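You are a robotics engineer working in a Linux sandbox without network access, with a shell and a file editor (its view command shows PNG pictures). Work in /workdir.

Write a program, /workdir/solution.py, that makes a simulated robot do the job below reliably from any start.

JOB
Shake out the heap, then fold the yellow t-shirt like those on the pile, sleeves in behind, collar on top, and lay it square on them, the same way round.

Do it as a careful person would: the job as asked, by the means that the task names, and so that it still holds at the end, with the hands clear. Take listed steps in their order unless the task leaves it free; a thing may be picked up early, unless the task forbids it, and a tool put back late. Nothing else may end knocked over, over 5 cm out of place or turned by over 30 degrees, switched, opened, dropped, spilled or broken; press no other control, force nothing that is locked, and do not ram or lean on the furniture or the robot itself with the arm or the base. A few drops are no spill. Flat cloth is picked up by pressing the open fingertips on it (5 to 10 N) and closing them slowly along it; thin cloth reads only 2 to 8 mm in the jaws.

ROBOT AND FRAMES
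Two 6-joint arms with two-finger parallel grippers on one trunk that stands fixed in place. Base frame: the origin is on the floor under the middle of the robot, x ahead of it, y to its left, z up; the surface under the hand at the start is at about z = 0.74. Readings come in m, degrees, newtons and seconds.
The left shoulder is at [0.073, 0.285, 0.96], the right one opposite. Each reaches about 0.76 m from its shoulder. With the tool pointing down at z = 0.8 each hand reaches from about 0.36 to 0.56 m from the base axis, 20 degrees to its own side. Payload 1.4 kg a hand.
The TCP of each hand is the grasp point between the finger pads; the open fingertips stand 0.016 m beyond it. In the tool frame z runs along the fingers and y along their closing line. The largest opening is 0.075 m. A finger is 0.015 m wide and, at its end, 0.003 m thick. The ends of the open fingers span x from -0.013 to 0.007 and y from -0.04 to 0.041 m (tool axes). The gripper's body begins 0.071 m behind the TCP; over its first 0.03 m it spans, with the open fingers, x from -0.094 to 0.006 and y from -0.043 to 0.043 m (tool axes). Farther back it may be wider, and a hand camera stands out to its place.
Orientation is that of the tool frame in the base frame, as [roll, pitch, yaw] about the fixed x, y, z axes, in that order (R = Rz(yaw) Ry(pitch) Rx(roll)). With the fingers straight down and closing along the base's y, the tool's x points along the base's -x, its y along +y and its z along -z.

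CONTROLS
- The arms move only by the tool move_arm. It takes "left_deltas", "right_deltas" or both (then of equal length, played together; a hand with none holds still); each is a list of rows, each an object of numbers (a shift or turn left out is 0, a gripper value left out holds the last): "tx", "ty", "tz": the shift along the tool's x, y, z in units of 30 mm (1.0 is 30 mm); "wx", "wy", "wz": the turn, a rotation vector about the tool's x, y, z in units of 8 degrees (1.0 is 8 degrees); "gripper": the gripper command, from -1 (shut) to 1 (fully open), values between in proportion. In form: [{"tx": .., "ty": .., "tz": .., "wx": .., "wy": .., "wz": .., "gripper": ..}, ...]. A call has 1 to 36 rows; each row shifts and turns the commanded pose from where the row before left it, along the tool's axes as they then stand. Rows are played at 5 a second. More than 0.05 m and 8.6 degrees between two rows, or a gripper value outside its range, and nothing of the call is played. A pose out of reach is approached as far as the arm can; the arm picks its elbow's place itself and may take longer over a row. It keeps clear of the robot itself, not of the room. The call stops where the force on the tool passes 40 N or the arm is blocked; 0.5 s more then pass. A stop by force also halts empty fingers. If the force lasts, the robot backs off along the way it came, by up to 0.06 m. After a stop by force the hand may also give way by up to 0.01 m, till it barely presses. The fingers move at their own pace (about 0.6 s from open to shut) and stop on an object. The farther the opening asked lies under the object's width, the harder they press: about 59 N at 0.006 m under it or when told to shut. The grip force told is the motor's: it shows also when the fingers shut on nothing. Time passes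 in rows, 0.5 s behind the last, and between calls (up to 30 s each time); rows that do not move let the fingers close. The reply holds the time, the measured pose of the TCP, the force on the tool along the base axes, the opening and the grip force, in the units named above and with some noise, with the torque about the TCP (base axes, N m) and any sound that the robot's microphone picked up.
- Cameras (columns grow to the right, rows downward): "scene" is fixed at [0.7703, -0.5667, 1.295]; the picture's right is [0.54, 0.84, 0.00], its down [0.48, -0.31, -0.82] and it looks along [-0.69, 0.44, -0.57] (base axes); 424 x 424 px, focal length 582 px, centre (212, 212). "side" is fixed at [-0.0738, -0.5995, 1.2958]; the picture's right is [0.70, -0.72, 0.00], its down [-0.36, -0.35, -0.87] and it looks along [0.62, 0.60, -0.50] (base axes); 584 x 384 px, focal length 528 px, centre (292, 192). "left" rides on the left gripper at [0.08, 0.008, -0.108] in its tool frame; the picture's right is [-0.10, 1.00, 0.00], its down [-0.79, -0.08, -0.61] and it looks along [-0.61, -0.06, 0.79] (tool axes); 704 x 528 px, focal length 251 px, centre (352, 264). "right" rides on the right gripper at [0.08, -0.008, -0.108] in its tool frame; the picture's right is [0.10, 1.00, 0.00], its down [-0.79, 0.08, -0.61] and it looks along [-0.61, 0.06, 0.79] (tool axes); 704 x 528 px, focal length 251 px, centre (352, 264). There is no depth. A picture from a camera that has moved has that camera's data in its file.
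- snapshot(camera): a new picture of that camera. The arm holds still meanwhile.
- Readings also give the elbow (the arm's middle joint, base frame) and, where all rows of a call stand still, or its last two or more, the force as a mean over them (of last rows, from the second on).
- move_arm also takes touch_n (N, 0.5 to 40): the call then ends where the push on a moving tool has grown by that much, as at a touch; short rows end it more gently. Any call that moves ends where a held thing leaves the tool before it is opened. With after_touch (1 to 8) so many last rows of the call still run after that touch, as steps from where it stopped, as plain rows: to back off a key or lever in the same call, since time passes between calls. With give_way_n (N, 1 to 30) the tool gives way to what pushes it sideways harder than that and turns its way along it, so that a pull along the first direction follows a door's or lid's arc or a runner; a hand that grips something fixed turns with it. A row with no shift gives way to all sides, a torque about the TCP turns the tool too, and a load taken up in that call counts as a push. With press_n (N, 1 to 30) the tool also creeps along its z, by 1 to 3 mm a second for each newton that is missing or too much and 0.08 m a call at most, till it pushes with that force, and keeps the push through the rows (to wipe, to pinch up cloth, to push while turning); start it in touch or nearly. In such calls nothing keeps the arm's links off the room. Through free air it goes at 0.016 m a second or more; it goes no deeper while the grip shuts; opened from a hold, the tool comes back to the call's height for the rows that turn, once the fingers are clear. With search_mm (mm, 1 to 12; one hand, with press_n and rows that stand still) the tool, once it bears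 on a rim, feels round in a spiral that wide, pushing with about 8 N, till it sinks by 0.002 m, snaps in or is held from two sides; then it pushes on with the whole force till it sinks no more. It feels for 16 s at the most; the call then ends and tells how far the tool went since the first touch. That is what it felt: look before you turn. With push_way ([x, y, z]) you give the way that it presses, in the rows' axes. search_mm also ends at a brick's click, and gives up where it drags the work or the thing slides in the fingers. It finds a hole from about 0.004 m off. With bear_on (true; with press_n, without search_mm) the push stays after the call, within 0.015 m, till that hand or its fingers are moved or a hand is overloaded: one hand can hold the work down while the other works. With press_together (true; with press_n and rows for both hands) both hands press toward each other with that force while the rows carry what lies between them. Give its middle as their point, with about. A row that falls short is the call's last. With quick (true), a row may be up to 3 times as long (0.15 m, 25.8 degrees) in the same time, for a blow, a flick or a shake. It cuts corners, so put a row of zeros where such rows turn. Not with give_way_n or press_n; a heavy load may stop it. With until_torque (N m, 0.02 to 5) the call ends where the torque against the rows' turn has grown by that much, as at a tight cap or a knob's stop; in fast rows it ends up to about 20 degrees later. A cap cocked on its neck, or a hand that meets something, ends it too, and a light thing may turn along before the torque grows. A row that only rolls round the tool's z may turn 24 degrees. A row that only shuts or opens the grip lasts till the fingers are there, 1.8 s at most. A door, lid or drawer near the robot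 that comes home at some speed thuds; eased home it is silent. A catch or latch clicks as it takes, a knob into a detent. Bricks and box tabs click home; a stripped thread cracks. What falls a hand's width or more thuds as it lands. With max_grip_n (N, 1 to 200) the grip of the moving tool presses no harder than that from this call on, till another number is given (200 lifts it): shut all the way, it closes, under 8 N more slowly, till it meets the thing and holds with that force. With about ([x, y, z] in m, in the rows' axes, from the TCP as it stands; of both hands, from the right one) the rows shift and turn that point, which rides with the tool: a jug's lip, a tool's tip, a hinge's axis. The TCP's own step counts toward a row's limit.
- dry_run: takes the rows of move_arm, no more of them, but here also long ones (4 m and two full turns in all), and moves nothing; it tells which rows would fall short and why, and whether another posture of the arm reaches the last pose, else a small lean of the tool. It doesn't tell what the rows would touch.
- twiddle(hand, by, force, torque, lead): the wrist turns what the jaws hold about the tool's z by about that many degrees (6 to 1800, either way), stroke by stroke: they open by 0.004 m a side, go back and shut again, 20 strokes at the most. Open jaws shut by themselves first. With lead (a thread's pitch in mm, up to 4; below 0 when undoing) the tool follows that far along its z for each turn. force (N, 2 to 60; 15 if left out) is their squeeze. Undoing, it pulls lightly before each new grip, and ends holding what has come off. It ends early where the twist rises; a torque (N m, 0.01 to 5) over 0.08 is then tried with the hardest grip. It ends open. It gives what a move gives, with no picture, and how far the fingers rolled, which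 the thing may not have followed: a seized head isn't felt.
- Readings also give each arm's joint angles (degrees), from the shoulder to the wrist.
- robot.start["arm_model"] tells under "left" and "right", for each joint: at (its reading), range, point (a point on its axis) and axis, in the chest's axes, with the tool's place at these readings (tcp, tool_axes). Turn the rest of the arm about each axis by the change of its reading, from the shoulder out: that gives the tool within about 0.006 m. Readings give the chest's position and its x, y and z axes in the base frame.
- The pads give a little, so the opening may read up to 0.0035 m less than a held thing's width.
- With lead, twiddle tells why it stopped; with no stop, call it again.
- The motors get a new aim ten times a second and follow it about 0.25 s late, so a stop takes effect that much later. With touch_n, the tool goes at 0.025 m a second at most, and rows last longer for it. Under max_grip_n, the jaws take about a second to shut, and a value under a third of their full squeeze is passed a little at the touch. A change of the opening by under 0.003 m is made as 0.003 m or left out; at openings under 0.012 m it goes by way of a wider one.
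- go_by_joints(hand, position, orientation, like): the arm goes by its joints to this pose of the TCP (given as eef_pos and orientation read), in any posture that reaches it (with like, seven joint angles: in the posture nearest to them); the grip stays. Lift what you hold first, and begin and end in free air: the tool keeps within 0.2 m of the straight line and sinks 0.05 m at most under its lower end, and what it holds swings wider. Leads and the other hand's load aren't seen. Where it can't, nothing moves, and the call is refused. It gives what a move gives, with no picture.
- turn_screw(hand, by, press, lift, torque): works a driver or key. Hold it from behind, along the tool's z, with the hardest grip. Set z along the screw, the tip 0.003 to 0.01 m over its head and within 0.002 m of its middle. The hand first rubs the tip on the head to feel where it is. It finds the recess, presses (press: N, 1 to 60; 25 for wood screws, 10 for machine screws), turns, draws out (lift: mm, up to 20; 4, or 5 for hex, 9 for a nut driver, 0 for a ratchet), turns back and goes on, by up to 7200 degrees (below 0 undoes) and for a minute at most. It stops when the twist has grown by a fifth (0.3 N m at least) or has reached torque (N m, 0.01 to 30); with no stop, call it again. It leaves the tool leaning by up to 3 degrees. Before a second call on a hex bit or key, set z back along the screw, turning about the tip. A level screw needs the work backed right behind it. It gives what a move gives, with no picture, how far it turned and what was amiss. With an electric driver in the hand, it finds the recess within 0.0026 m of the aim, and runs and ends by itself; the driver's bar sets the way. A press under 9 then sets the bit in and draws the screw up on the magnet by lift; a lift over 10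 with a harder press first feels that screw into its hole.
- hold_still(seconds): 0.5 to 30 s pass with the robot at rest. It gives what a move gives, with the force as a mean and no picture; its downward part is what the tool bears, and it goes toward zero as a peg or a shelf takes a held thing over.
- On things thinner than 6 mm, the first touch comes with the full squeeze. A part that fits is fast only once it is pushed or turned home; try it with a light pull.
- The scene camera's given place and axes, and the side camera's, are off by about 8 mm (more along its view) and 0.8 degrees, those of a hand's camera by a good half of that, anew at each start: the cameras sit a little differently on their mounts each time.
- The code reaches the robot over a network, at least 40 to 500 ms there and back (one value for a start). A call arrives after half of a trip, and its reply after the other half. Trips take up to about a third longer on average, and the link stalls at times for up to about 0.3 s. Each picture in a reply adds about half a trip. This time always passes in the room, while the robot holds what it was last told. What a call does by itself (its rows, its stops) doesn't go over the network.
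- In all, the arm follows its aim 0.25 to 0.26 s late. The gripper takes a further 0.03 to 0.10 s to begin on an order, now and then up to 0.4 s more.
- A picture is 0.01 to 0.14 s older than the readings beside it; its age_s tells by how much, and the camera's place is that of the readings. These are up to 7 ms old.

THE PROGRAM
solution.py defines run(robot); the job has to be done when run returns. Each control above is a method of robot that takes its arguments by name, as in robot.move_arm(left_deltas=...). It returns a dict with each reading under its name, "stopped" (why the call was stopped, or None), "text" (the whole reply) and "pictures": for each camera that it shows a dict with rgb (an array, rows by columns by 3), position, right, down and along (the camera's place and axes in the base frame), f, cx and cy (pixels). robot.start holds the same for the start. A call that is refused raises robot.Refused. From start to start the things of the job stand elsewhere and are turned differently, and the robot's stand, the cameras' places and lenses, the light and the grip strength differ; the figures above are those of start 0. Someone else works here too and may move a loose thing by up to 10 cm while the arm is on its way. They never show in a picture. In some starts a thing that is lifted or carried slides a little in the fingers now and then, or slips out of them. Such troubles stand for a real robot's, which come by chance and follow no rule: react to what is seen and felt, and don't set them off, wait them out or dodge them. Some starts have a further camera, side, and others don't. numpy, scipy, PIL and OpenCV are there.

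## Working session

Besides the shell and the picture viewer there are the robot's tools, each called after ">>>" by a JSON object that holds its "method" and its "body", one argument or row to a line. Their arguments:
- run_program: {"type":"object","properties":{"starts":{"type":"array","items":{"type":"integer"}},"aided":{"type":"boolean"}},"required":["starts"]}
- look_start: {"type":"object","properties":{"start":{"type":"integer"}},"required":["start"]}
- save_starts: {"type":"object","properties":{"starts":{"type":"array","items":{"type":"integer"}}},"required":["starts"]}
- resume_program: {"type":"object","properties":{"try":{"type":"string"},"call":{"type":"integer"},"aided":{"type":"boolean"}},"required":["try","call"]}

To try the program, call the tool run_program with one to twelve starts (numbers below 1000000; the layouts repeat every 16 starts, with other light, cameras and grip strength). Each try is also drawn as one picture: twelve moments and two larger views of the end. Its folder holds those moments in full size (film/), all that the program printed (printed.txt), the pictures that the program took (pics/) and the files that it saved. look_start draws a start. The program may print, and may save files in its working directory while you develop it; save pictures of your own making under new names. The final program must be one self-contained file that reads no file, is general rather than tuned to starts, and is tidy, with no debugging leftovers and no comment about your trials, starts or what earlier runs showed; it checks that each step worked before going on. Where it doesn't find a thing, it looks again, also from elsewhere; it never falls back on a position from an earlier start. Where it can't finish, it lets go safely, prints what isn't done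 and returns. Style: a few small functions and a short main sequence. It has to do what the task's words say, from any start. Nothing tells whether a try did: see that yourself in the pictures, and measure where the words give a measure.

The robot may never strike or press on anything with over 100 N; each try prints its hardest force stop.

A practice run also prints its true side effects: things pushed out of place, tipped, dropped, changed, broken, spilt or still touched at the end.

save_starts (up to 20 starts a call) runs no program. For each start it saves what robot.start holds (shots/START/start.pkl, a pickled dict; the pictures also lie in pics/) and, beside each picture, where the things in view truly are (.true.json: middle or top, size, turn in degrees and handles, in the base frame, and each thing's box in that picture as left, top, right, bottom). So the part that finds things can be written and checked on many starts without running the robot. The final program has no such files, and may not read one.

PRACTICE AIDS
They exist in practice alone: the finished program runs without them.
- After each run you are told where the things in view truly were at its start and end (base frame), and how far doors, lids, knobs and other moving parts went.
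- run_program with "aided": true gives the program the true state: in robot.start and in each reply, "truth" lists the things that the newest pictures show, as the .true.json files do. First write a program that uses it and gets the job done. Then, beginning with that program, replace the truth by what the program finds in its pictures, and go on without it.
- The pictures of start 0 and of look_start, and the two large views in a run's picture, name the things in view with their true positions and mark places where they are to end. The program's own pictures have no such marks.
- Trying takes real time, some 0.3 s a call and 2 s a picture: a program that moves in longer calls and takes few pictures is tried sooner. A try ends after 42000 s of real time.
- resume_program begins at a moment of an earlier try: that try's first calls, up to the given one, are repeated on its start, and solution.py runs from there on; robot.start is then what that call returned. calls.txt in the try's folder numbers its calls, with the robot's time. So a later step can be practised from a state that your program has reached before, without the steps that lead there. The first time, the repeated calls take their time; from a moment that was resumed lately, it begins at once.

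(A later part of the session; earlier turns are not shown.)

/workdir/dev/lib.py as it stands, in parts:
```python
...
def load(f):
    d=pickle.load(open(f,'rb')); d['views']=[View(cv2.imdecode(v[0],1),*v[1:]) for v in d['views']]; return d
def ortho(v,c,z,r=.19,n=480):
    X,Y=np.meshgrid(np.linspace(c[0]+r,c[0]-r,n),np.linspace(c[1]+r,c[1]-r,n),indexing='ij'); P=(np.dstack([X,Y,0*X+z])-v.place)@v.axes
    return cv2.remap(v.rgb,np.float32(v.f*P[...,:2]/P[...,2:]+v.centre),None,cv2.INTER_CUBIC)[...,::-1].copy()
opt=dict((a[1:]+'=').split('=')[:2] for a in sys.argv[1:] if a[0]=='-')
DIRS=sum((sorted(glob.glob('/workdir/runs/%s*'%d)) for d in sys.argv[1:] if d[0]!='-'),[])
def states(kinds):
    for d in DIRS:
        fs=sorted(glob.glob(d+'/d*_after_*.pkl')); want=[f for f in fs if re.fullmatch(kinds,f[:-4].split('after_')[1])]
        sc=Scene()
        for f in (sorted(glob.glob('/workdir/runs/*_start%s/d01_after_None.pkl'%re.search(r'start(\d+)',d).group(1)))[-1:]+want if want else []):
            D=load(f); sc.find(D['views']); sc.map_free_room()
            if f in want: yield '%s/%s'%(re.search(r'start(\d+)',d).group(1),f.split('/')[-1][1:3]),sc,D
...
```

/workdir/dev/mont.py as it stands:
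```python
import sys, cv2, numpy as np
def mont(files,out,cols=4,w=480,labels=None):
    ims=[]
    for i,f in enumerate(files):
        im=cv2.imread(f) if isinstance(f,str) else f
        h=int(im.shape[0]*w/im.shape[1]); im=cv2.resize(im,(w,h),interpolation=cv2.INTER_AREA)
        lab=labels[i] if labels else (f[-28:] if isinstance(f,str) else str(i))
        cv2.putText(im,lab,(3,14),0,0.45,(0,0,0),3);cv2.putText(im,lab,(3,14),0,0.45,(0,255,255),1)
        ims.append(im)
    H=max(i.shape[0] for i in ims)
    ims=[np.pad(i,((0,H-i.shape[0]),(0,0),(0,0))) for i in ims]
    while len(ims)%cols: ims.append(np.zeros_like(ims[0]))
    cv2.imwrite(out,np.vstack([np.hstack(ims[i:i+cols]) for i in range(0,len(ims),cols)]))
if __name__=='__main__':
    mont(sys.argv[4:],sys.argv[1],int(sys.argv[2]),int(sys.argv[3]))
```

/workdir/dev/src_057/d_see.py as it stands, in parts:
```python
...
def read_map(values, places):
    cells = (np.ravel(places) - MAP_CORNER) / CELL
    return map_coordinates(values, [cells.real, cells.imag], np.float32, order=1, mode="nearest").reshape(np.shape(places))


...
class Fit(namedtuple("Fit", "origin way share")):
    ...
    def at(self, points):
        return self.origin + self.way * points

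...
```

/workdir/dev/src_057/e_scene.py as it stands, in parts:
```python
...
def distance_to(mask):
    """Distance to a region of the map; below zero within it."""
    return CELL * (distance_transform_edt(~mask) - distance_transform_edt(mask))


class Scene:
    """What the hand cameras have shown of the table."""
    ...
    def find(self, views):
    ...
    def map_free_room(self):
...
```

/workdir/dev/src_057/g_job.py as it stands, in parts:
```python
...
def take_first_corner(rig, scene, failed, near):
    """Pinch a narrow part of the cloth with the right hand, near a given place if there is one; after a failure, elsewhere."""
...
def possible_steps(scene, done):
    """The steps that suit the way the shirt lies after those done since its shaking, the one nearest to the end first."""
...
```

>>> {"method": "run_program", "body": {
  "starts": [88,89,90,91,92,93,94,95,96,97,98,99]
}}

```text
start 88: the program ran to its end; ended at 1137 s after 424 calls; force stops 0; side effects: none; picture: runs/058_start88/film.png
truly, at the start (base frame, m): yellow t-shirt middle [0.338, -0.308, 0.774], its own corners (two of the hem, then the upper outer ends) [[0.382, -0.315, 0.741], [0.332, -0.335, 0.742], [0.223, -0.317, 0.741], [0.378, -0.25, 0.741]], the middle of its top edge [0.309, -0.307, 0.796], 18% lying open; folded pink t-shirt middle [0.312, 0.086, 0.771], turned -96.0 degrees; folded blue t-shirt middle [0.322, 0.083, 0.75], turned -99.0 degrees
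truly, at the end (base frame, m): yellow t-shirt middle [0.308, 0.093, 0.794], its own corners (two of the hem, then the upper outer ends) [[0.415, 0.111, 0.793], [0.407, 0.054, 0.792], [0.354, 0.126, 0.79], [0.343, 0.041, 0.796]], the middle of its top edge [0.413, 0.079, 0.791], 25% lying open; folded pink t-shirt middle [0.311, 0.087, 0.771], turned -97.0 degrees; folded blue t-shirt middle [0.322, 0.083, 0.75], turned -99.0 degrees

start 89: the program ran to its end; ended at 446 s after 176 calls; force stops 0; side effects: none; picture: runs/058_start89/film.png
truly, at the start (base frame, m): yellow t-shirt middle [0.334, -0.211, 0.772], its own corners (two of the hem, then the upper outer ends) [[0.33, -0.132, 0.741], [0.338, -0.204, 0.741], [0.236, -0.26, 0.741], [0.411, -0.156, 0.741]], the middle of its top edge [0.312, -0.295, 0.745], 20% lying open; folded pink t-shirt middle [0.382, 0.174, 0.771], turned -65.0 degrees; folded blue t-shirt middle [0.39, 0.18, 0.75], turned -68.0 degrees; mini blender base middle [0.539, -0.453, 0.782], turned -90.0 degrees; hair towel middle [0.502, -0.661, 0.761], its own corners [[0.578, -0.585, 0.743], [0.51, -0.642, 0.743], [0.363, -0.607, 0.778], [0.466, -0.784, 0.746]], 28% lying open; leaflet middle [0.724, -0.418, 0.873], turned -90.0 degrees
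truly, at the end (base frame, m): yellow t-shirt middle [0.366, 0.17, 0.794], its own corners (two of the hem, then the upper outer ends) [[0.447, 0.247, 0.797], [0.482, 0.182, 0.79], [0.341, 0.234, 0.789], [0.409, 0.136, 0.797]], the middle of its top edge [0.468, 0.212, 0.789], 25% lying open; folded pink t-shirt middle [0.382, 0.174, 0.771], turned -65.0 degrees; folded blue t-shirt middle [0.39, 0.18, 0.75], turned -68.0 degrees; mini blender base middle [0.539, -0.453, 0.782], turned -90.0 degrees

start 90: the program ran to its end; ended at 1612 s after 702 calls; force stops 0; side effects: none; picture: runs/058_start90/film.png
truly, at the start (base frame, m): yellow t-shirt middle [0.388, -0.258, 0.774], its own corners (two of the hem, then the upper outer ends) [[0.432, -0.265, 0.741], [0.382, -0.285, 0.742], [0.272, -0.267, 0.741], [0.428, -0.2, 0.741]], the middle of its top edge [0.358, -0.257, 0.796], 18% lying open; folded pink t-shirt middle [0.364, 0.12, 0.771], turned -58.0 degrees; folded blue t-shirt middle [0.37, 0.125, 0.75], turned -60.0 degrees; mini blender base middle [0.589, -0.503, 0.782], turned -90.0 degrees
truly, at the end (base frame, m): yellow t-shirt middle [0.355, 0.12, 0.794], its own corners (two of the hem, then the upper outer ends) [[0.43, 0.209, 0.789], [0.445, 0.166, 0.79], [0.334, 0.173, 0.791], [0.419, 0.114, 0.804]], the middle of its top edge [0.438, 0.182, 0.792], 26% lying open; folded pink t-shirt middle [0.364, 0.12, 0.771], turned -58.0 degrees; folded blue t-shirt middle [0.37, 0.125, 0.75], turned -60.0 degrees

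start 91: the program ran to its end; ended at 356 s after 145 calls; force stops 0; side effects: none; picture: runs/058_start91/film.png
truly, at the start (base frame, m): yellow t-shirt middle [0.366, -0.305, 0.772], its own corners (two of the hem, then the upper outer ends) [[0.37, -0.384, 0.741], [0.362, -0.312, 0.741], [0.464, -0.256, 0.741], [0.289, -0.36, 0.741]], the middle of its top edge [0.388, -0.221, 0.745], 21% lying open; folded pink t-shirt middle [0.358, 0.084, 0.771], turned -99.0 degrees; folded blue t-shirt middle [0.367, 0.081, 0.75], turned -102.0 degrees; mini blender base middle [0.589, -0.553, 0.782], turned -90.0 degrees
truly, at the end (base frame, m): yellow t-shirt middle [0.342, 0.09, 0.795], its own corners (two of the hem, then the upper outer ends) [[0.45, 0.126, 0.789], [0.437, 0.04, 0.791], [0.376, 0.129, 0.796], [0.373, 0.05, 0.798]], the middle of its top edge [0.451, 0.072, 0.784], 26% lying open; folded pink t-shirt middle [0.358, 0.084, 0.771], turned -99.0 degrees; folded blue t-shirt middle [0.367, 0.081, 0.75], turned -102.0 degrees

start 92: the program ran to its end; ended at 554 s after 217 calls; force stops 0; side effects: none; picture: runs/058_start92/film.png
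truly, at the start (base frame, m): yellow t-shirt middle [0.334, -0.311, 0.772], its own corners (two of the hem, then the upper outer ends) [[0.33, -0.232, 0.741], [0.338, -0.304, 0.741], [0.236, -0.36, 0.741], [0.411, -0.256, 0.741]], the middle of its top edge [0.312, -0.395, 0.745], 20% lying open; folded pink t-shirt middle [0.32, 0.077, 0.771], turned -108.0 degrees; folded blue t-shirt middle [0.329, 0.079, 0.75], turned -111.0 degrees; mini blender base middle [0.539, -0.553, 0.782], turned -90.0 degrees; hair towel middle [0.502, -0.761, 0.761], its own corners [[0.578, -0.685, 0.743], [0.51, -0.742, 0.743], [0.363, -0.707, 0.778], [0.466, -0.884, 0.746]], 28% lying open; leaflet middle [0.724, -0.518, 0.873], turned -90.0 degrees; leaflet middle [0.724, -0.038, 0.873], turned -90.0 degrees
truly, at the end (base frame, m): yellow t-shirt middle [0.314, 0.082, 0.795], its own corners (two of the hem, then the upper outer ends) [[0.403, 0.101, 0.791], [0.399, 0.027, 0.791], [0.366, 0.113, 0.79], [0.35, 0.022, 0.805]], the middle of its top edge [0.415, 0.029, 0.784], 27% lying open; folded pink t-shirt middle [0.32, 0.077, 0.771], turned -108.0 degrees; folded blue t-shirt middle [0.329, 0.079, 0.75], turned -111.0 degrees

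start 93: the program ran to its end; ended at 743 s after 297 calls; force stops 0; side effects: none; picture: runs/058_start93/film.png
truly, at the start (base frame, m): yellow t-shirt middle [0.312, -0.208, 0.774], its own corners (two of the hem, then the upper outer ends) [[0.268, -0.201, 0.741], [0.318, -0.181, 0.742], [0.428, -0.198, 0.741], [0.272, -0.266, 0.741]], the middle of its top edge [0.342, -0.208, 0.796], 18% lying open; folded pink t-shirt middle [0.361, 0.183, 0.771], turned -85.0 degrees; folded blue t-shirt middle [0.373, 0.191, 0.75], turned -88.0 degrees; mini blender base middle [0.539, -0.453, 0.782], turned -90.0 degrees
truly, at the end (base frame, m): yellow t-shirt middle [0.352, 0.191, 0.796], its own corners (two of the hem, then the upper outer ends) [[0.438, 0.254, 0.79], [0.444, 0.176, 0.786], [0.38, 0.224, 0.794], [0.413, 0.153, 0.805]], the middle of its top edge [0.461, 0.198, 0.783], 28% lying open; folded pink t-shirt middle [0.36, 0.183, 0.771], turned -85.0 degrees; folded blue t-shirt middle [0.373, 0.191, 0.75], turned -88.0 degrees; mini blender base middle [0.539, -0.453, 0.782], turned -90.0 degrees

start 94: the program ran to its end; ended at 338 s after 146 calls; force stops 0; side effects: none; picture: runs/058_start94/film.png
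truly, at the start (base frame, m): yellow t-shirt middle [0.366, -0.355, 0.772], its own corners (two of the hem, then the upper outer ends) [[0.37, -0.434, 0.741], [0.362, -0.362, 0.741], [0.464, -0.306, 0.741], [0.289, -0.41, 0.741]], the middle of its top edge [0.388, -0.271, 0.745], 21% lying open; folded pink t-shirt middle [0.361, 0.026, 0.771], turned -105.0 degrees; folded blue t-shirt middle [0.371, 0.026, 0.75], turned -108.0 degrees; mini blender base middle [0.589, -0.603, 0.782], turned -90.0 degrees
truly, at the end (base frame, m): yellow t-shirt middle [0.343, 0.027, 0.795], its own corners (two of the hem, then the upper outer ends) [[0.453, 0.051, 0.786], [0.437, -0.017, 0.785], [0.398, 0.048, 0.798], [0.369, -0.028, 0.808]], the middle of its top edge [0.446, -0.001, 0.785], 26% lying open; folded pink t-shirt middle [0.361, 0.026, 0.771], turned -105.0 degrees; folded blue t-shirt middle [0.371, 0.026, 0.75], turned -108.0 degrees

start 95: the program ran to its end; ended at 550 s after 234 calls; force stops 2, the hardest at 40 N; side effects: none; picture: runs/058_start95/film.png
truly, at the start (base frame, m): yellow t-shirt middle [0.312, -0.308, 0.774], its own corners (two of the hem, then the upper outer ends) [[0.268, -0.301, 0.741], [0.318, -0.281, 0.742], [0.428, -0.298, 0.741], [0.272, -0.366, 0.741]], the middle of its top edge [0.342, -0.308, 0.796], 18% lying open; folded pink t-shirt middle [0.328, 0.091, 0.771], turned -103.0 degrees; folded blue t-shirt middle [0.338, 0.09, 0.75], turned -106.0 degrees; mini blender base middle [0.539, -0.553, 0.782], turned -90.0 degrees
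truly, at the end (base frame, m): yellow t-shirt middle [0.435, -0.295, 0.748], its own corners (two of the hem, then the upper outer ends) [[0.241, -0.155, 0.742], [0.215, -0.367, 0.742], [0.531, -0.485, 0.741], [0.543, -0.126, 0.741]], the middle of its top edge [0.613, -0.338, 0.742], 80% lying open; mini blender base middle [0.536, -0.554, 0.782], turned -86.0 degrees; leaflet middle [0.724, -0.518, 0.873], turned -90.0 degrees; hair towel middle [0.502, -0.761, 0.761], its own corners [[0.578, -0.685, 0.743], [0.51, -0.742, 0.743], [0.364, -0.707, 0.778], [0.466, -0.884, 0.746]], 28% lying open; folded pink t-shirt middle [0.328, 0.091, 0.771], turned -103.0 degrees
Not done: the yellow t-shirt does not lie neatly folded on the pile.

start 96: the program ran to its end; ended at 685 s after 272 calls; force stops 0; side effects: none; picture: runs/058_start96/film.png
truly, at the start (base frame, m): yellow t-shirt middle [0.434, -0.311, 0.772], its own corners (two of the hem, then the upper outer ends) [[0.43, -0.232, 0.741], [0.438, -0.304, 0.741], [0.336, -0.36, 0.741], [0.511, -0.256, 0.741]], the middle of its top edge [0.412, -0.395, 0.745], 20% lying open; folded pink t-shirt middle [0.438, 0.077, 0.771], turned -69.0 degrees; folded blue t-shirt middle [0.446, 0.086, 0.75], turned -72.0 degrees
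truly, at the end (base frame, m): yellow t-shirt middle [0.434, 0.071, 0.796], its own corners (two of the hem, then the upper outer ends) [[0.491, 0.127, 0.792], [0.498, 0.09, 0.79], [0.448, 0.117, 0.792], [0.506, 0.043, 0.8]], the middle of its top edge [0.547, 0.106, 0.783], 27% lying open; folded pink t-shirt middle [0.438, 0.077, 0.771], turned -69.0 degrees; folded blue t-shirt middle [0.446, 0.086, 0.75], turned -72.0 degrees

start 97: the program ran to its end; ended at 816 s after 290 calls; force stops 0; side effects: none; picture: runs/058_start97/film.png
truly, at the start (base frame, m): yellow t-shirt middle [0.334, -0.211, 0.772], its own corners (two of the hem, then the upper outer ends) [[0.33, -0.132, 0.741], [0.338, -0.204, 0.741], [0.236, -0.26, 0.741], [0.411, -0.156, 0.741]], the middle of its top edge [0.312, -0.295, 0.745], 20% lying open; folded pink t-shirt middle [0.327, 0.176, 0.771], turned -118.0 degrees; folded blue t-shirt middle [0.336, 0.18, 0.75], turned -121.0 degrees; mini blender base middle [0.539, -0.453, 0.782], turned -90.0 degrees
truly, at the end (base frame, m): yellow t-shirt middle [0.317, 0.178, 0.796], its own corners (two of the hem, then the upper outer ends) [[0.386, 0.166, 0.796], [0.372, 0.089, 0.786], [0.359, 0.192, 0.799], [0.329, 0.113, 0.799]], the middle of its top edge [0.407, 0.106, 0.783], 27% lying open; folded pink t-shirt middle [0.327, 0.176, 0.771], turned -118.0 degrees; folded blue t-shirt middle [0.336, 0.18, 0.75], turned -121.0 degrees; mini blender base middle [0.539, -0.453, 0.782], turned -90.0 degrees

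start 98: the program ran to its end; ended at 792 s after 319 calls; force stops 0; side effects: none; picture: runs/058_start98/film.png
truly, at the start (base frame, m): yellow t-shirt middle [0.362, -0.358, 0.774], its own corners (two of the hem, then the upper outer ends) [[0.318, -0.351, 0.741], [0.368, -0.331, 0.742], [0.478, -0.348, 0.741], [0.322, -0.416, 0.741]], the middle of its top edge [0.392, -0.358, 0.796], 18% lying open; folded pink t-shirt middle [0.338, 0.029, 0.771], turned -109.0 degrees; folded blue t-shirt middle [0.347, 0.031, 0.75], turned -112.0 degrees
truly, at the end (base frame, m): yellow t-shirt middle [0.32, 0.032, 0.796], its own corners (two of the hem, then the upper outer ends) [[0.403, 0.022, 0.794], [0.4, -0.027, 0.785], [0.384, 0.044, 0.792], [0.353, -0.019, 0.805]], the middle of its top edge [0.421, -0.007, 0.786], 25% lying open; folded pink t-shirt middle [0.338, 0.029, 0.771], turned -109.0 degrees; folded blue t-shirt middle [0.347, 0.031, 0.75], turned -112.0 degrees

start 99: the program ran to its end; ended at 515 s after 223 calls; force stops 0; side effects: none; picture: runs/058_start99/film.png
truly, at the start (base frame, m): yellow t-shirt middle [0.384, -0.311, 0.772], its own corners (two of the hem, then the upper outer ends) [[0.38, -0.232, 0.741], [0.388, -0.304, 0.741], [0.286, -0.36, 0.741], [0.461, -0.256, 0.741]], the middle of its top edge [0.362, -0.395, 0.745], 20% lying open; folded pink t-shirt middle [0.329, 0.084, 0.771], turned -102.0 degrees; folded blue t-shirt middle [0.339, 0.083, 0.75], turned -104.0 degrees
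truly, at the end (base frame, m): yellow t-shirt middle [0.318, 0.088, 0.795], its own corners (two of the hem, then the upper outer ends) [[0.401, 0.099, 0.805], [0.416, 0.047, 0.792], [0.352, 0.089, 0.794], [0.357, 0.056, 0.799]], the middle of its top edge [0.425, 0.068, 0.79], 26% lying open; folded pink t-shirt middle [0.329, 0.084, 0.771], turned -102.0 degrees; folded blue t-shirt middle [0.339, 0.083, 0.75], turned -104.0 degrees
```

```bash
cd /workdir; cd dev; time python3 rebuild.py 058
```

```text
88 1399  [1@34]shake lrll [2@154]shake lrlllllrlrll [3@414]shake  [4@458]shake lrll [5@576]shake lrll [6@696]shake ll [7@785]shake ll [8@870]sleeves  [9@925]flat  [10@978]sides  [11@1029]pile  [13@1127]END 
89 1453  [1@31]shake ll [2@111]shake ll [3@196]sleeves  [4@248]flat  [5@300]sides  [6@352]pile  [8@437]END 
90 1487  [1@23]shake lrlrlrll [2@187]shake lrllll [3@322]shake lrlllllrllll [4@550]shake ll [5@628]shake ll [6@705]sleeves  [7@754]shake ll [8@828]sleeves  [9@874]shake lrll [10@975]shake lllllrll [11@1135]shake lllllrll [12@1306]shake ll [13@1382]sleeves  [14@1430]flat  [15@1478]sides  [16@1524]pile  [18@1604]END 
91 1774  [1@25]shake ll [2@94]sleeves  [3@144]flat  [4@193]sides  [5@246]pile  [7@348]END 
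92 1093  [1@34]shake lrlllllrlrll [2@281]sleeves  [3@337]flat  [4@391]sides  [5@447]pile  [7@545]END 
93 1915  [1@24]shake llll [2@125]sleeves  [3@174]flat  [4@222]sides  [5@282]pile  [7@379]off  [8@421]shake ll [9@492]sleeves  [10@544]flat  [11@590]sides  [12@642]pile  [14@735]END 
94 1714  [1@22]shake ll [2@97]sleeves  [3@149]flat  [4@196]sides  [5@249]pile  [7@330]END 
95 1212  [1@23]shake ll [2@96]sleeves  [3@145]flat  [4@193]sleeves  [5@246]flat  [6@295]sleeves  [7@326]shake  [8@348]shake  [9@385]sleeves  [10@414]shake  [11@442]sleeves  [12@469]shake  [13@498]sleeves  [14@526]shake 
96 1170  [1@25]shake lrll [2@136]shake lrlrll [3@276]shake lrllll [4@420]sleeves  [5@473]flat  [6@521]sides  [7@576]pile  [9@677]END 
97 1861  [1@37]shake lrlrll [2@189]sleeves  [3@244]shake lrlrlrll [4@427]sleeves  [5@484]flat  [6@541]sides  [7@596]flat  [8@651]sides  [9@704]pile  [11@807]END 
98 2012  [1@27]shake lrlrlrll [2@195]shake lrlrlrlrlrlrlrlrlrll [3@543]sleeves  [4@595]flat  [5@644]sides  [6@694]pile  [8@783]END 
99 1425  [1@23]shake lrlllrllllll [2@259]sleeves  [3@310]flat  [4@358]sides  [5@419]pile  [7@507]END 
real	1m58.656s
user	2m15.666s
sys	0m2.750s
```

```bash
cd /workdir; tail -n 100 runs/058_start95/calls.txt | awk '{printf "%s %s %s; ", $1,$2,substr($4,1,4)}'; echo; grep -h "pile stray" runs/058_start*/log.txt | cut -c1-150; tail -n 40 runs/058_start95/log.txt | cut -c1-160
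```

```text
135 308.6 move; 136 309.4 move; 137 318.1 move; 138 318.9 move; 139 320.5 move; 140 321.7 move; 141 325.9 move; 142 326.0 snap; 143 326.2 snap; 144 333.0 move; 145 333.1 snap; 146 339.1 move; 147 340.2 hold; 148 341.0 go_b; 149 341.8 go_b; 150 343.0 move; 151 344.2 move; 152 348.3 move; 153 348.4 snap; 154 348.5 snap; 155 355.3 move; 156 355.4 snap; 157 361.7 move; 158 362.5 move; 159 372.8 move; 160 373.6 move; 161 379.6 move; 162 380.8 move; 163 385.0 move; 164 385.1 snap; 165 385.2 snap; 166 392.1 move; 167 392.1 snap; 168 396.1 move; 169 401.1 move; 170 401.9 move; 171 404.9 move; 172 405.7 move; 173 407.3 move; 174 408.5 move; 175 413.9 move; 176 414.0 snap; 177 414.1 snap; 178 420.9 move; 179 421.0 snap; 180 424.7 move; 181 429.8 move; 182 430.6 move; 183 433.6 move; 184 434.4 move; 185 435.8 move; 186 437.0 move; 187 442.4 move; 188 442.5 snap; 189 442.6 snap; 190 449.5 move; 191 449.6 snap; 192 453.3 move; 193 458.4 move; 194 459.5 hold; 195 460.2 go_b; 196 461.0 go_b; 197 462.4 move; 198 463.6 move; 199 469.1 move; 200 469.2 snap; 201 469.3 snap; 202 476.4 move; 203 476.4 snap; 204 480.2 move; 205 485.3 move; 206 486.1 move; 207 488.9 move; 208 489.7 move; 209 491.2 move; 210 492.6 move; 211 498.0 move; 212 498.0 snap; 213 498.2 snap; 214 505.0 move; 215 505.1 snap; 216 508.8 move; 217 513.9 move; 218 514.7 move; 219 517.6 move; 220 518.4 move; 221 519.8 move; 222 521.0 move; 223 526.4 move; 224 526.4 snap; 225 526.6 snap; 226 533.4 move; 227 533.5 snap; 228 537.5 move; 229 542.6 move; 230 543.4 move; 231 546.5 move; 232 547.4 move; 233 548.8 move; 234 550.0 move; 
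1127.6 0 pile stray 0.005 uncovered 0.0000 out 0.006 -0.001817305717299754 [-0.003  0.001 -0.002 -0.003]
 437.5 0 pile stray 0.011 uncovered 0.0000 out 0.006 -0.0036522799464997744 [-0.007 -0.003  0.004 -0.007]
1604.9 0 pile stray 0.012 uncovered 0.0000 out 0.008 0.005887195503552115 [-0.007  0.005 -0.006 -0.009]
 348.6 0 pile stray 0.011 uncovered 0.0000 out 0.006 0.0013854311890922762 [-0.011  0.     0.003 -0.009]
 545.3 0 pile stray 0.018 uncovered 0.0003 out 0.008 -0.018107249658124793 [ 0.003  0.003 -0.002 -0.002]
 379.7 0 pile stray 0.015 uncovered 0.0020 out 0.008 0.006763436442810899 [ 0.003  0.011 -0.002 -0.015]
 735.4 0 pile stray 0.013 uncovered 0.0001 out 0.008 0.00022642191134072622 [-0.002  0.011 -0.003 -0.005]
 330.6 0 pile stray 0.018 uncovered 0.0000 out 0.006 -0.0023014799197844387 [-0.018 -0.007  0.003  0.01 ]
 677.3 0 pile stray 0.014 uncovered 0.0003 out 0.006 -0.0038083276593513277 [-0.001 -0.008 -0.004  0.004]
 807.0 0 pile stray 0.016 uncovered 0.0000 out 0.006 -0.016369352386531977 [-0.002 -0.005  0.001  0.01 ]
 783.8 0 pile stray 0.017 uncovered 0.0003 out 0.006 -0.0034472452005093277 [-0.017 -0.006  0.001 -0.   ]
 507.4 0 pile stray 0.009 uncovered 0.0000 out 0.007 0.002403437614788186 [-0.007  0.007 -0.    -0.008]
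 193.3 0 neckline [0.066 0.06  0.078]
 246.1 0 d05_after_sleeves call 114
 246.1 0 area 0.095 whole 0.50 -18 near 0.89 -11 far 0.34 -9 top 0.57 -25 other 0.53 35 stray 0.175
 295.6 0 d06_after_flat call 134
 295.6 0 area 0.119 whole 0.53 11 near 0.69 -4 far 0.43 -7 top 0.65 -18 other 0.59 37 stray 0.186
 295.6 0 neckline [0.016 0.019 0.016]
 295.6 0 neckline [0.055 0.044 0.044]
 326.0 0 d07_after_sleeves call 145
 326.0 0 area 0.119 whole 0.56 10 near 0.68 -4 far 0.43 -8 top 0.67 -18 other 0.60 36 stray 0.191
 326.0 0 neckline [0.018 0.017 0.015]
 326.0 0 neckline [0.053 0.016 0.02 ]
 348.4 0 d08_after_shake call 156
 348.4 0 area 0.119 whole 0.55 10 near 0.69 -4 far 0.43 -7 top 0.67 -18 other 0.60 36 stray 0.190
 348.4 0 neckline [0.019 0.015 0.016]
 348.4 0 neckline [0.049 0.017 0.019]
 348.4 0 neckline [0.022 0.019 0.021]
 385.1 0 d09_after_shake call 167
 385.1 0 area 0.119 whole 0.55 9 near 0.69 -5 far 0.42 -8 top 0.67 -19 other 0.60 36 stray 0.189
 385.1 0 neckline [0.019 0.015 0.013]
 385.1 0 neckline [0.049 0.036 0.031]
 414.0 0 d10_after_sleeves call 179
 414.0 0 area 0.119 whole 0.55 9 near 0.69 -5 far 0.42 -8 top 0.67 -19 other 0.61 36 stray 0.189
 414.0 0 neckline [0.014 0.016 0.014]
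 414.0 0 neckline [0.044 0.036 0.042]
 442.5 0 d11_after_shake call 191
 442.5 0 area 0.119 whole 0.55 9 near 0.69 -5 far 0.43 -8 top 0.67 -19 other 0.61 36 stray 0.189
 442.5 0 neckline [0.02  0.018 0.015]
 442.5 0 neckline [0.052 0.036 0.031]
 469.2 0 d12_after_sleeves call 203
 469.2 0 area 0.119 whole 0.55 9 near 0.69 -6 far 0.42 -9 top 0.67 -19 other 0.60 36 stray 0.190
 469.2 0 neckline [0.015 0.019 0.019]
 469.2 0 neckline [0.05  0.033 0.034]
 498.0 0 d13_after_shake call 215
 498.0 0 area 0.118 whole 0.55 9 near 0.69 -5 far 0.42 -8 top 0.67 -19 other 0.61 36 stray 0.190
 498.0 0 neckline [0.013 0.014 0.018]
 498.0 0 neckline [0.055 0.025 0.02 ]
 526.4 0 d14_after_sleeves call 227
 526.4 0 area 0.119 whole 0.55 9 near 0.69 -6 far 0.42 -8 top 0.67 -19 other 0.60 35 stray 0.190
 526.4 0 neckline [0.013 0.016 0.018]
 526.4 0 neckline [0.049 0.034 0.024]
```

View /workdir/runs/058_start95/film.png

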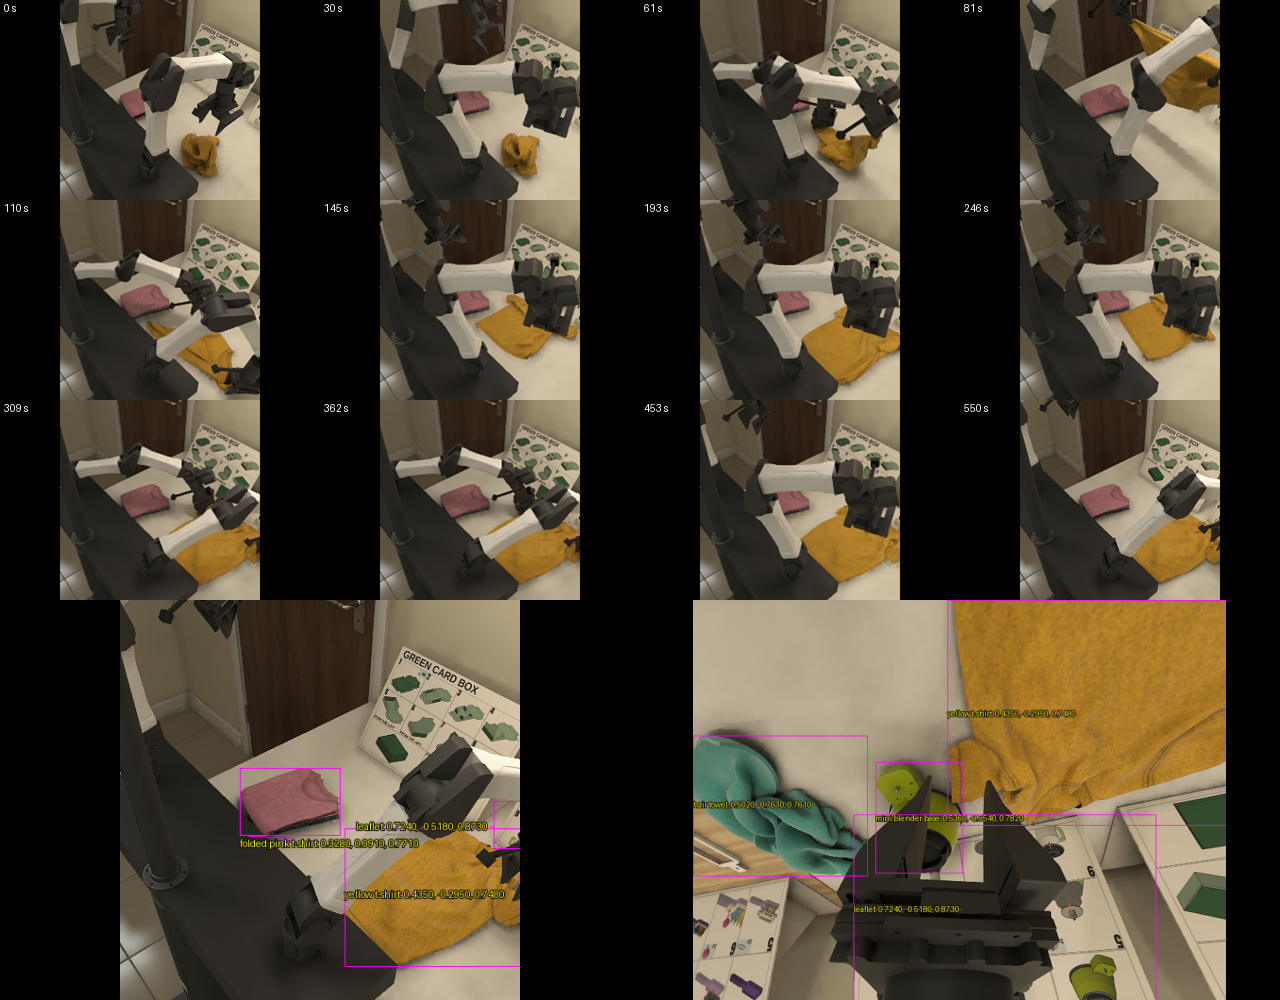

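```bash
cd /workdir/dev; cat > finals.py <<'E'
from lib import *
ims=[];labs=[]
for name,sc,D in states('pat'):
    c=sc.pile.at(-0.108); ims+=[ortho(D['views'][2],[c.real,c.imag],.795,.17)]; labs+=[name]
mont(ims,'m2.png',6,320,labs)
E
python3 finals.py 058; cat > t13.py <<'E'
from lib import *
import lib
d=DIRS[0]; sc=Scene(); ims=[];labs=[]; SC={}
for i,f in enumerate(sorted(glob.glob(d+'/d*_after_*.pkl'))):
    D=load(f); sc.find(D['views']); sc.map_free_room()
    if i+1 not in (3,4,5,6,7,10): continue
    c=.42-.3j; r=.33; n=480; im=ortho(D['views'][1],[c.real,c.imag],.745,r)
    X,Y=np.meshgrid(np.linspace(c.real+r,c.real-r,n),np.linspace(c.imag+r,c.imag-r,n),indexing='ij'); P=X+1j*Y; im[abs(read_map(sc.to_things,P))<.0015]=(0,0,255)
    im[abs(read_map(distance_to(sc.shirt),P))<.0012]=(255,0,0)
    near=list(possible_steps(sc,[spread_by_sleeves,lay_flat,spread_by_sleeves,lay_flat]))[-1][1]; im[abs(P-near)<.005]=(255,255,255)
    class Rg: move=lambda *a:0
    for k in range(int(opt.get('n',3))):
        def pinch(rig,scene,places,**kw):
            p=places['right']; print(i+1,k,np.round(p,3),'things %.3f'%read_map(sc.to_things,p)); cv2.putText(im,str(k),(int((c.imag+r-p.imag)/2/r*n)-4,int((c.real+r-p.real)/2/r*n)+4),0,.5,(0,0,0),2)
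        lib.pinch=pinch; take_first_corner(Rg(),sc,k,near)
    ims.append(im); labs.append(f.split('/')[-1])
mont(ims,'m1.png',3,520,labs)
E
python3 t13.py 058_start95
```

```text
3 0 (0.319-0.314j) things 0.238
3 1 (0.319-0.314j) things 0.238
3 2 (0.319-0.314j) things 0.238
4 0 (0.54-0.436j) things 0.057
4 1 (0.38-0.4j) things 0.132
4 2 (0.279-0.404j) things 0.203
5 0 (0.382-0.314j) things 0.207
5 1 (0.258-0.278j) things 0.303
5 2 (0.309-0.301j) things 0.254
6 0 (0.517-0.484j) things 0.062
6 1 (0.462-0.455j) things 0.107
6 2 (0.517-0.484j) things 0.062
7 0 (0.46-0.455j) things 0.114
7 1 (0.46-0.455j) things 0.114
7 2 (0.46-0.455j) things 0.114
10 0 (0.46-0.455j) things 0.117
10 1 (0.46-0.455j) things 0.117
10 2 (0.46-0.455j) things 0.117
```

View /workdir/dev/m2.png

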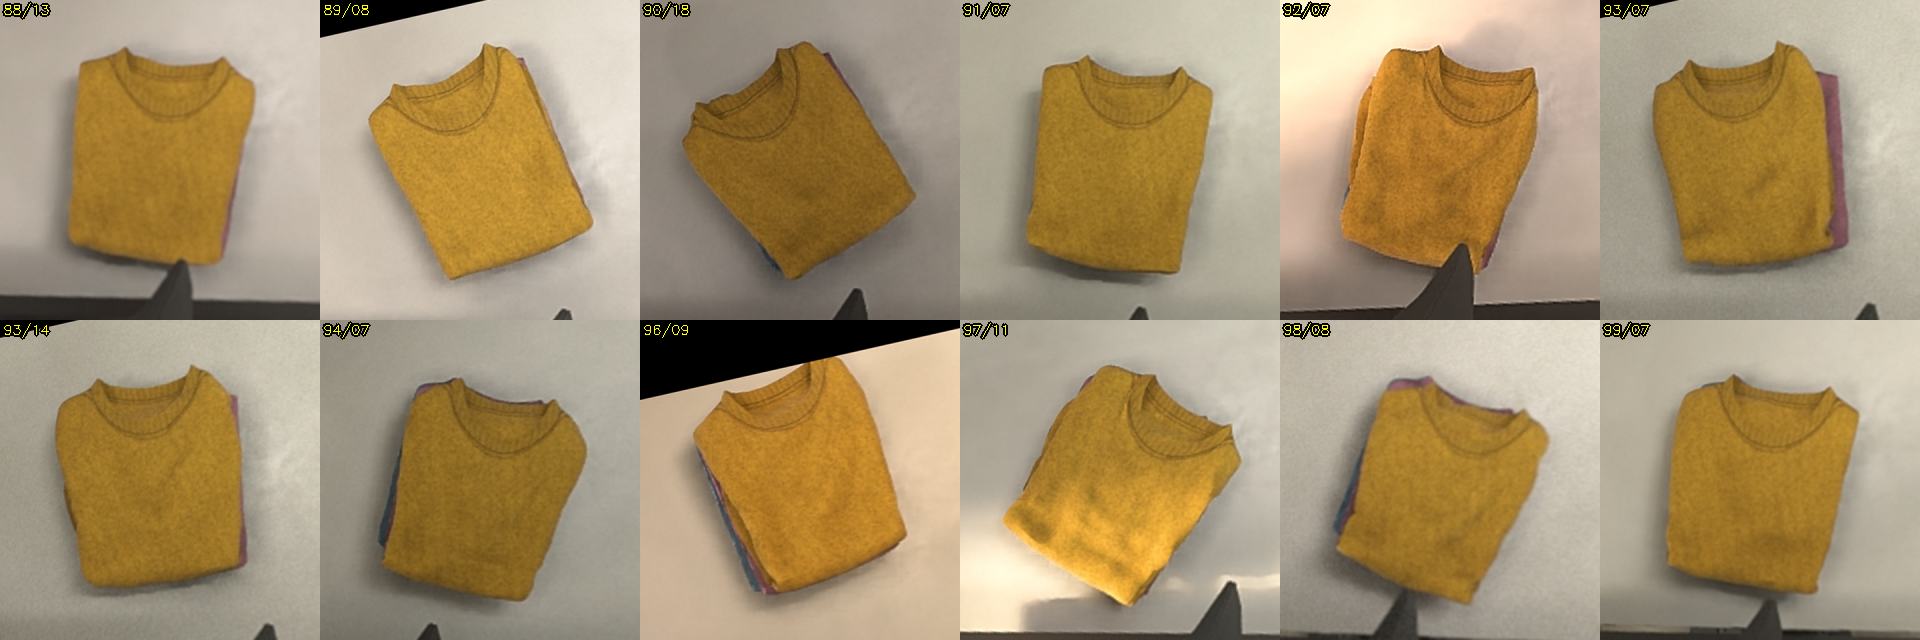

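View /workdir/dev/m1.png

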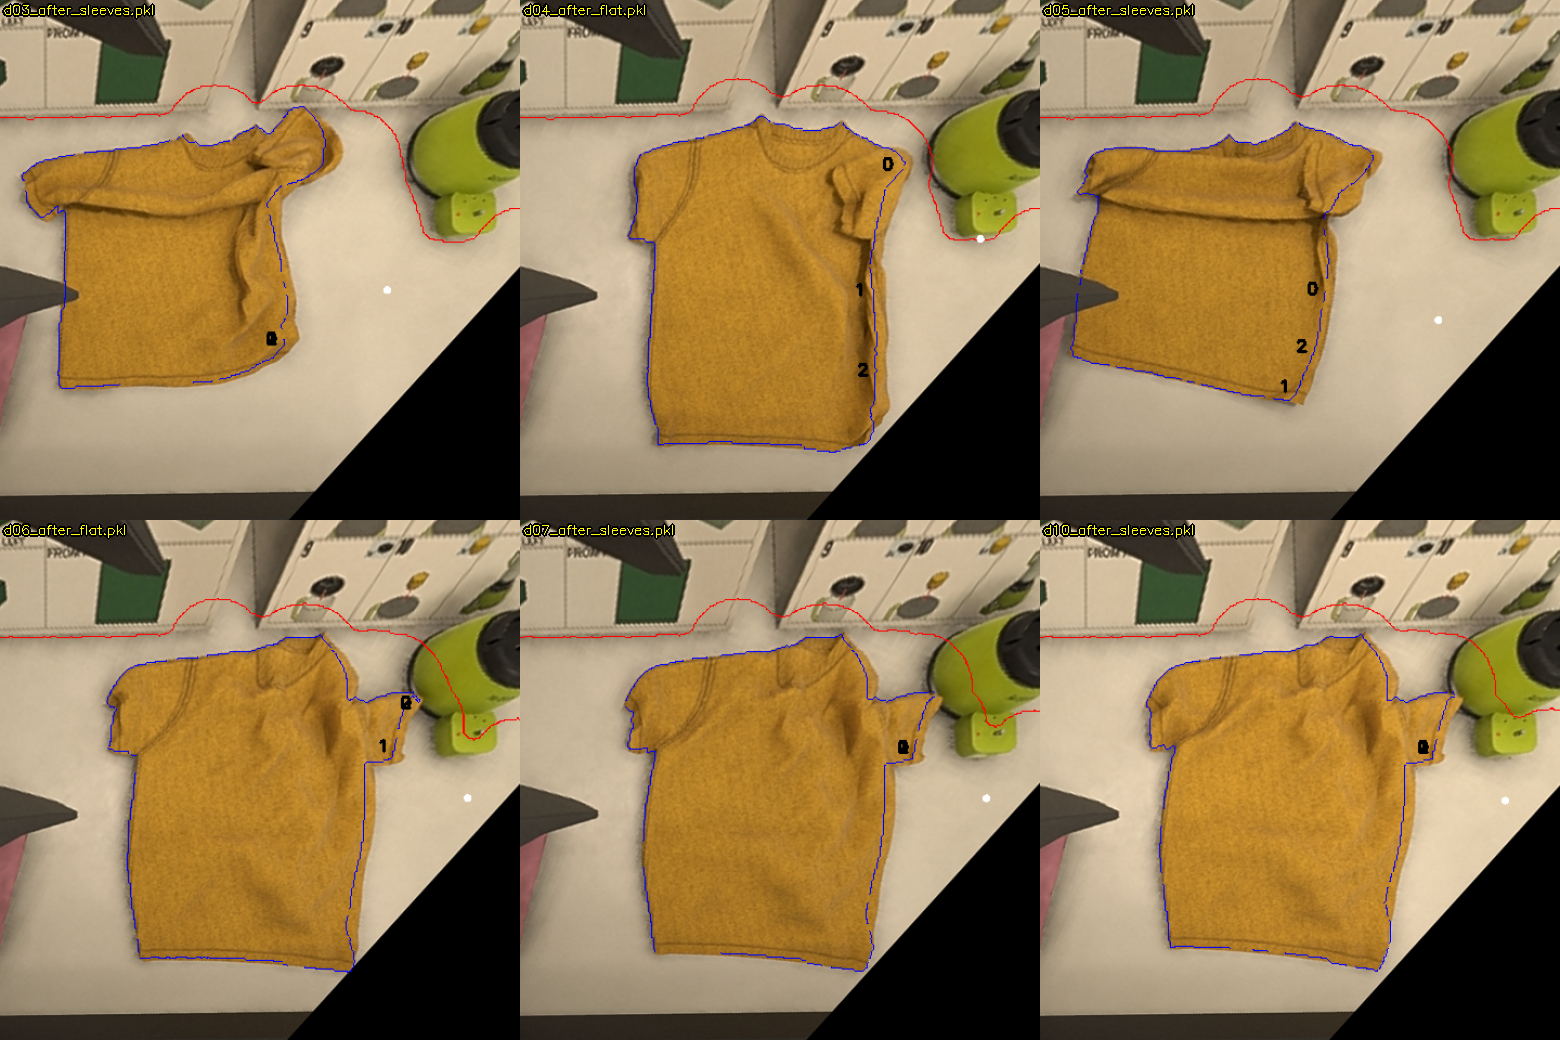

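```bash
cd /workdir; ls; ls src dev; wc -l src/*
```

```text
calls.pkl
dev
final.py
log.txt
mk.sh
old
pics
runs
shots
solution.py
src
start0
dev:
abc.py
acc.py
ba.py
ba0.pkl
ba1.pkl
ba10.pkl
ba11.pkl
ba2.pkl
ba3.pkl
ba4.pkl
ba5.pkl
ba6.pkl
ba7.pkl
ba8.pkl
ba9.pkl
base.py
bias.py
brief.sh
calls.py
chain.py
chain2.py
choose.py
cuff.py
dbg.py
depth.py
dry.py
dry.sh
dry2.py
dry3.py
edit.py
exp10.py
exp11.py
exp2.py
exp3.py
exp4.py
exp5.py
exp6.py
exp7.py
exp8.py
exp9.py
exp_cal.py
face.py
face2.py
faces.pkl
fin.py
finals.py
fitarm.py
fitarm2.py
fitbody.py
fitbody2.py
fitm.py
flats.pkl
flats.py
flow.sh
hires.py
hull.py
land.py
last.py
lastcall.py
lean.py
lib.py
m1.png
m2.png
mont.py
neat.py
neck.py
o.png
opc.py
ortho0.py
peek.py
pile.py
place.py
queue.txt
rebuild.py
rej.py
res.sh
rows.pkl
rowsdata.py
seq.py
show.py
solution_048.py
solution_057.py
src_046
src_047
src_048
src_057
src_ctx5
src_ctx6
src_ctx8
src_ctx9
states.py
stops.py
strips.pkl
strips.py
strips2.py
t1.py
t10.py
t11.py
t12.py
t13.py
t2.py
t3.py
t4.py
t5.py
t6.py
t7.py
t8.py
t9.py
tcal.py
tips.py
tips2.py
tips3.py
top.log
tri.py
trunk.py
variant.txt
viewsearch.py
widths.py
zoom.py

src:
a_head.py
b_arm.py
c_calib.py
d_see.py
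e_scene.py
f_handle.py
g_job.py
h_main.py
   16 src/a_head.py
  209 src/b_arm.py
   84 src/c_calib.py
  164 src/d_see.py
  208 src/e_scene.py
  184 src/f_handle.py
  325 src/g_job.py
   13 src/h_main.py
 1203 total
```

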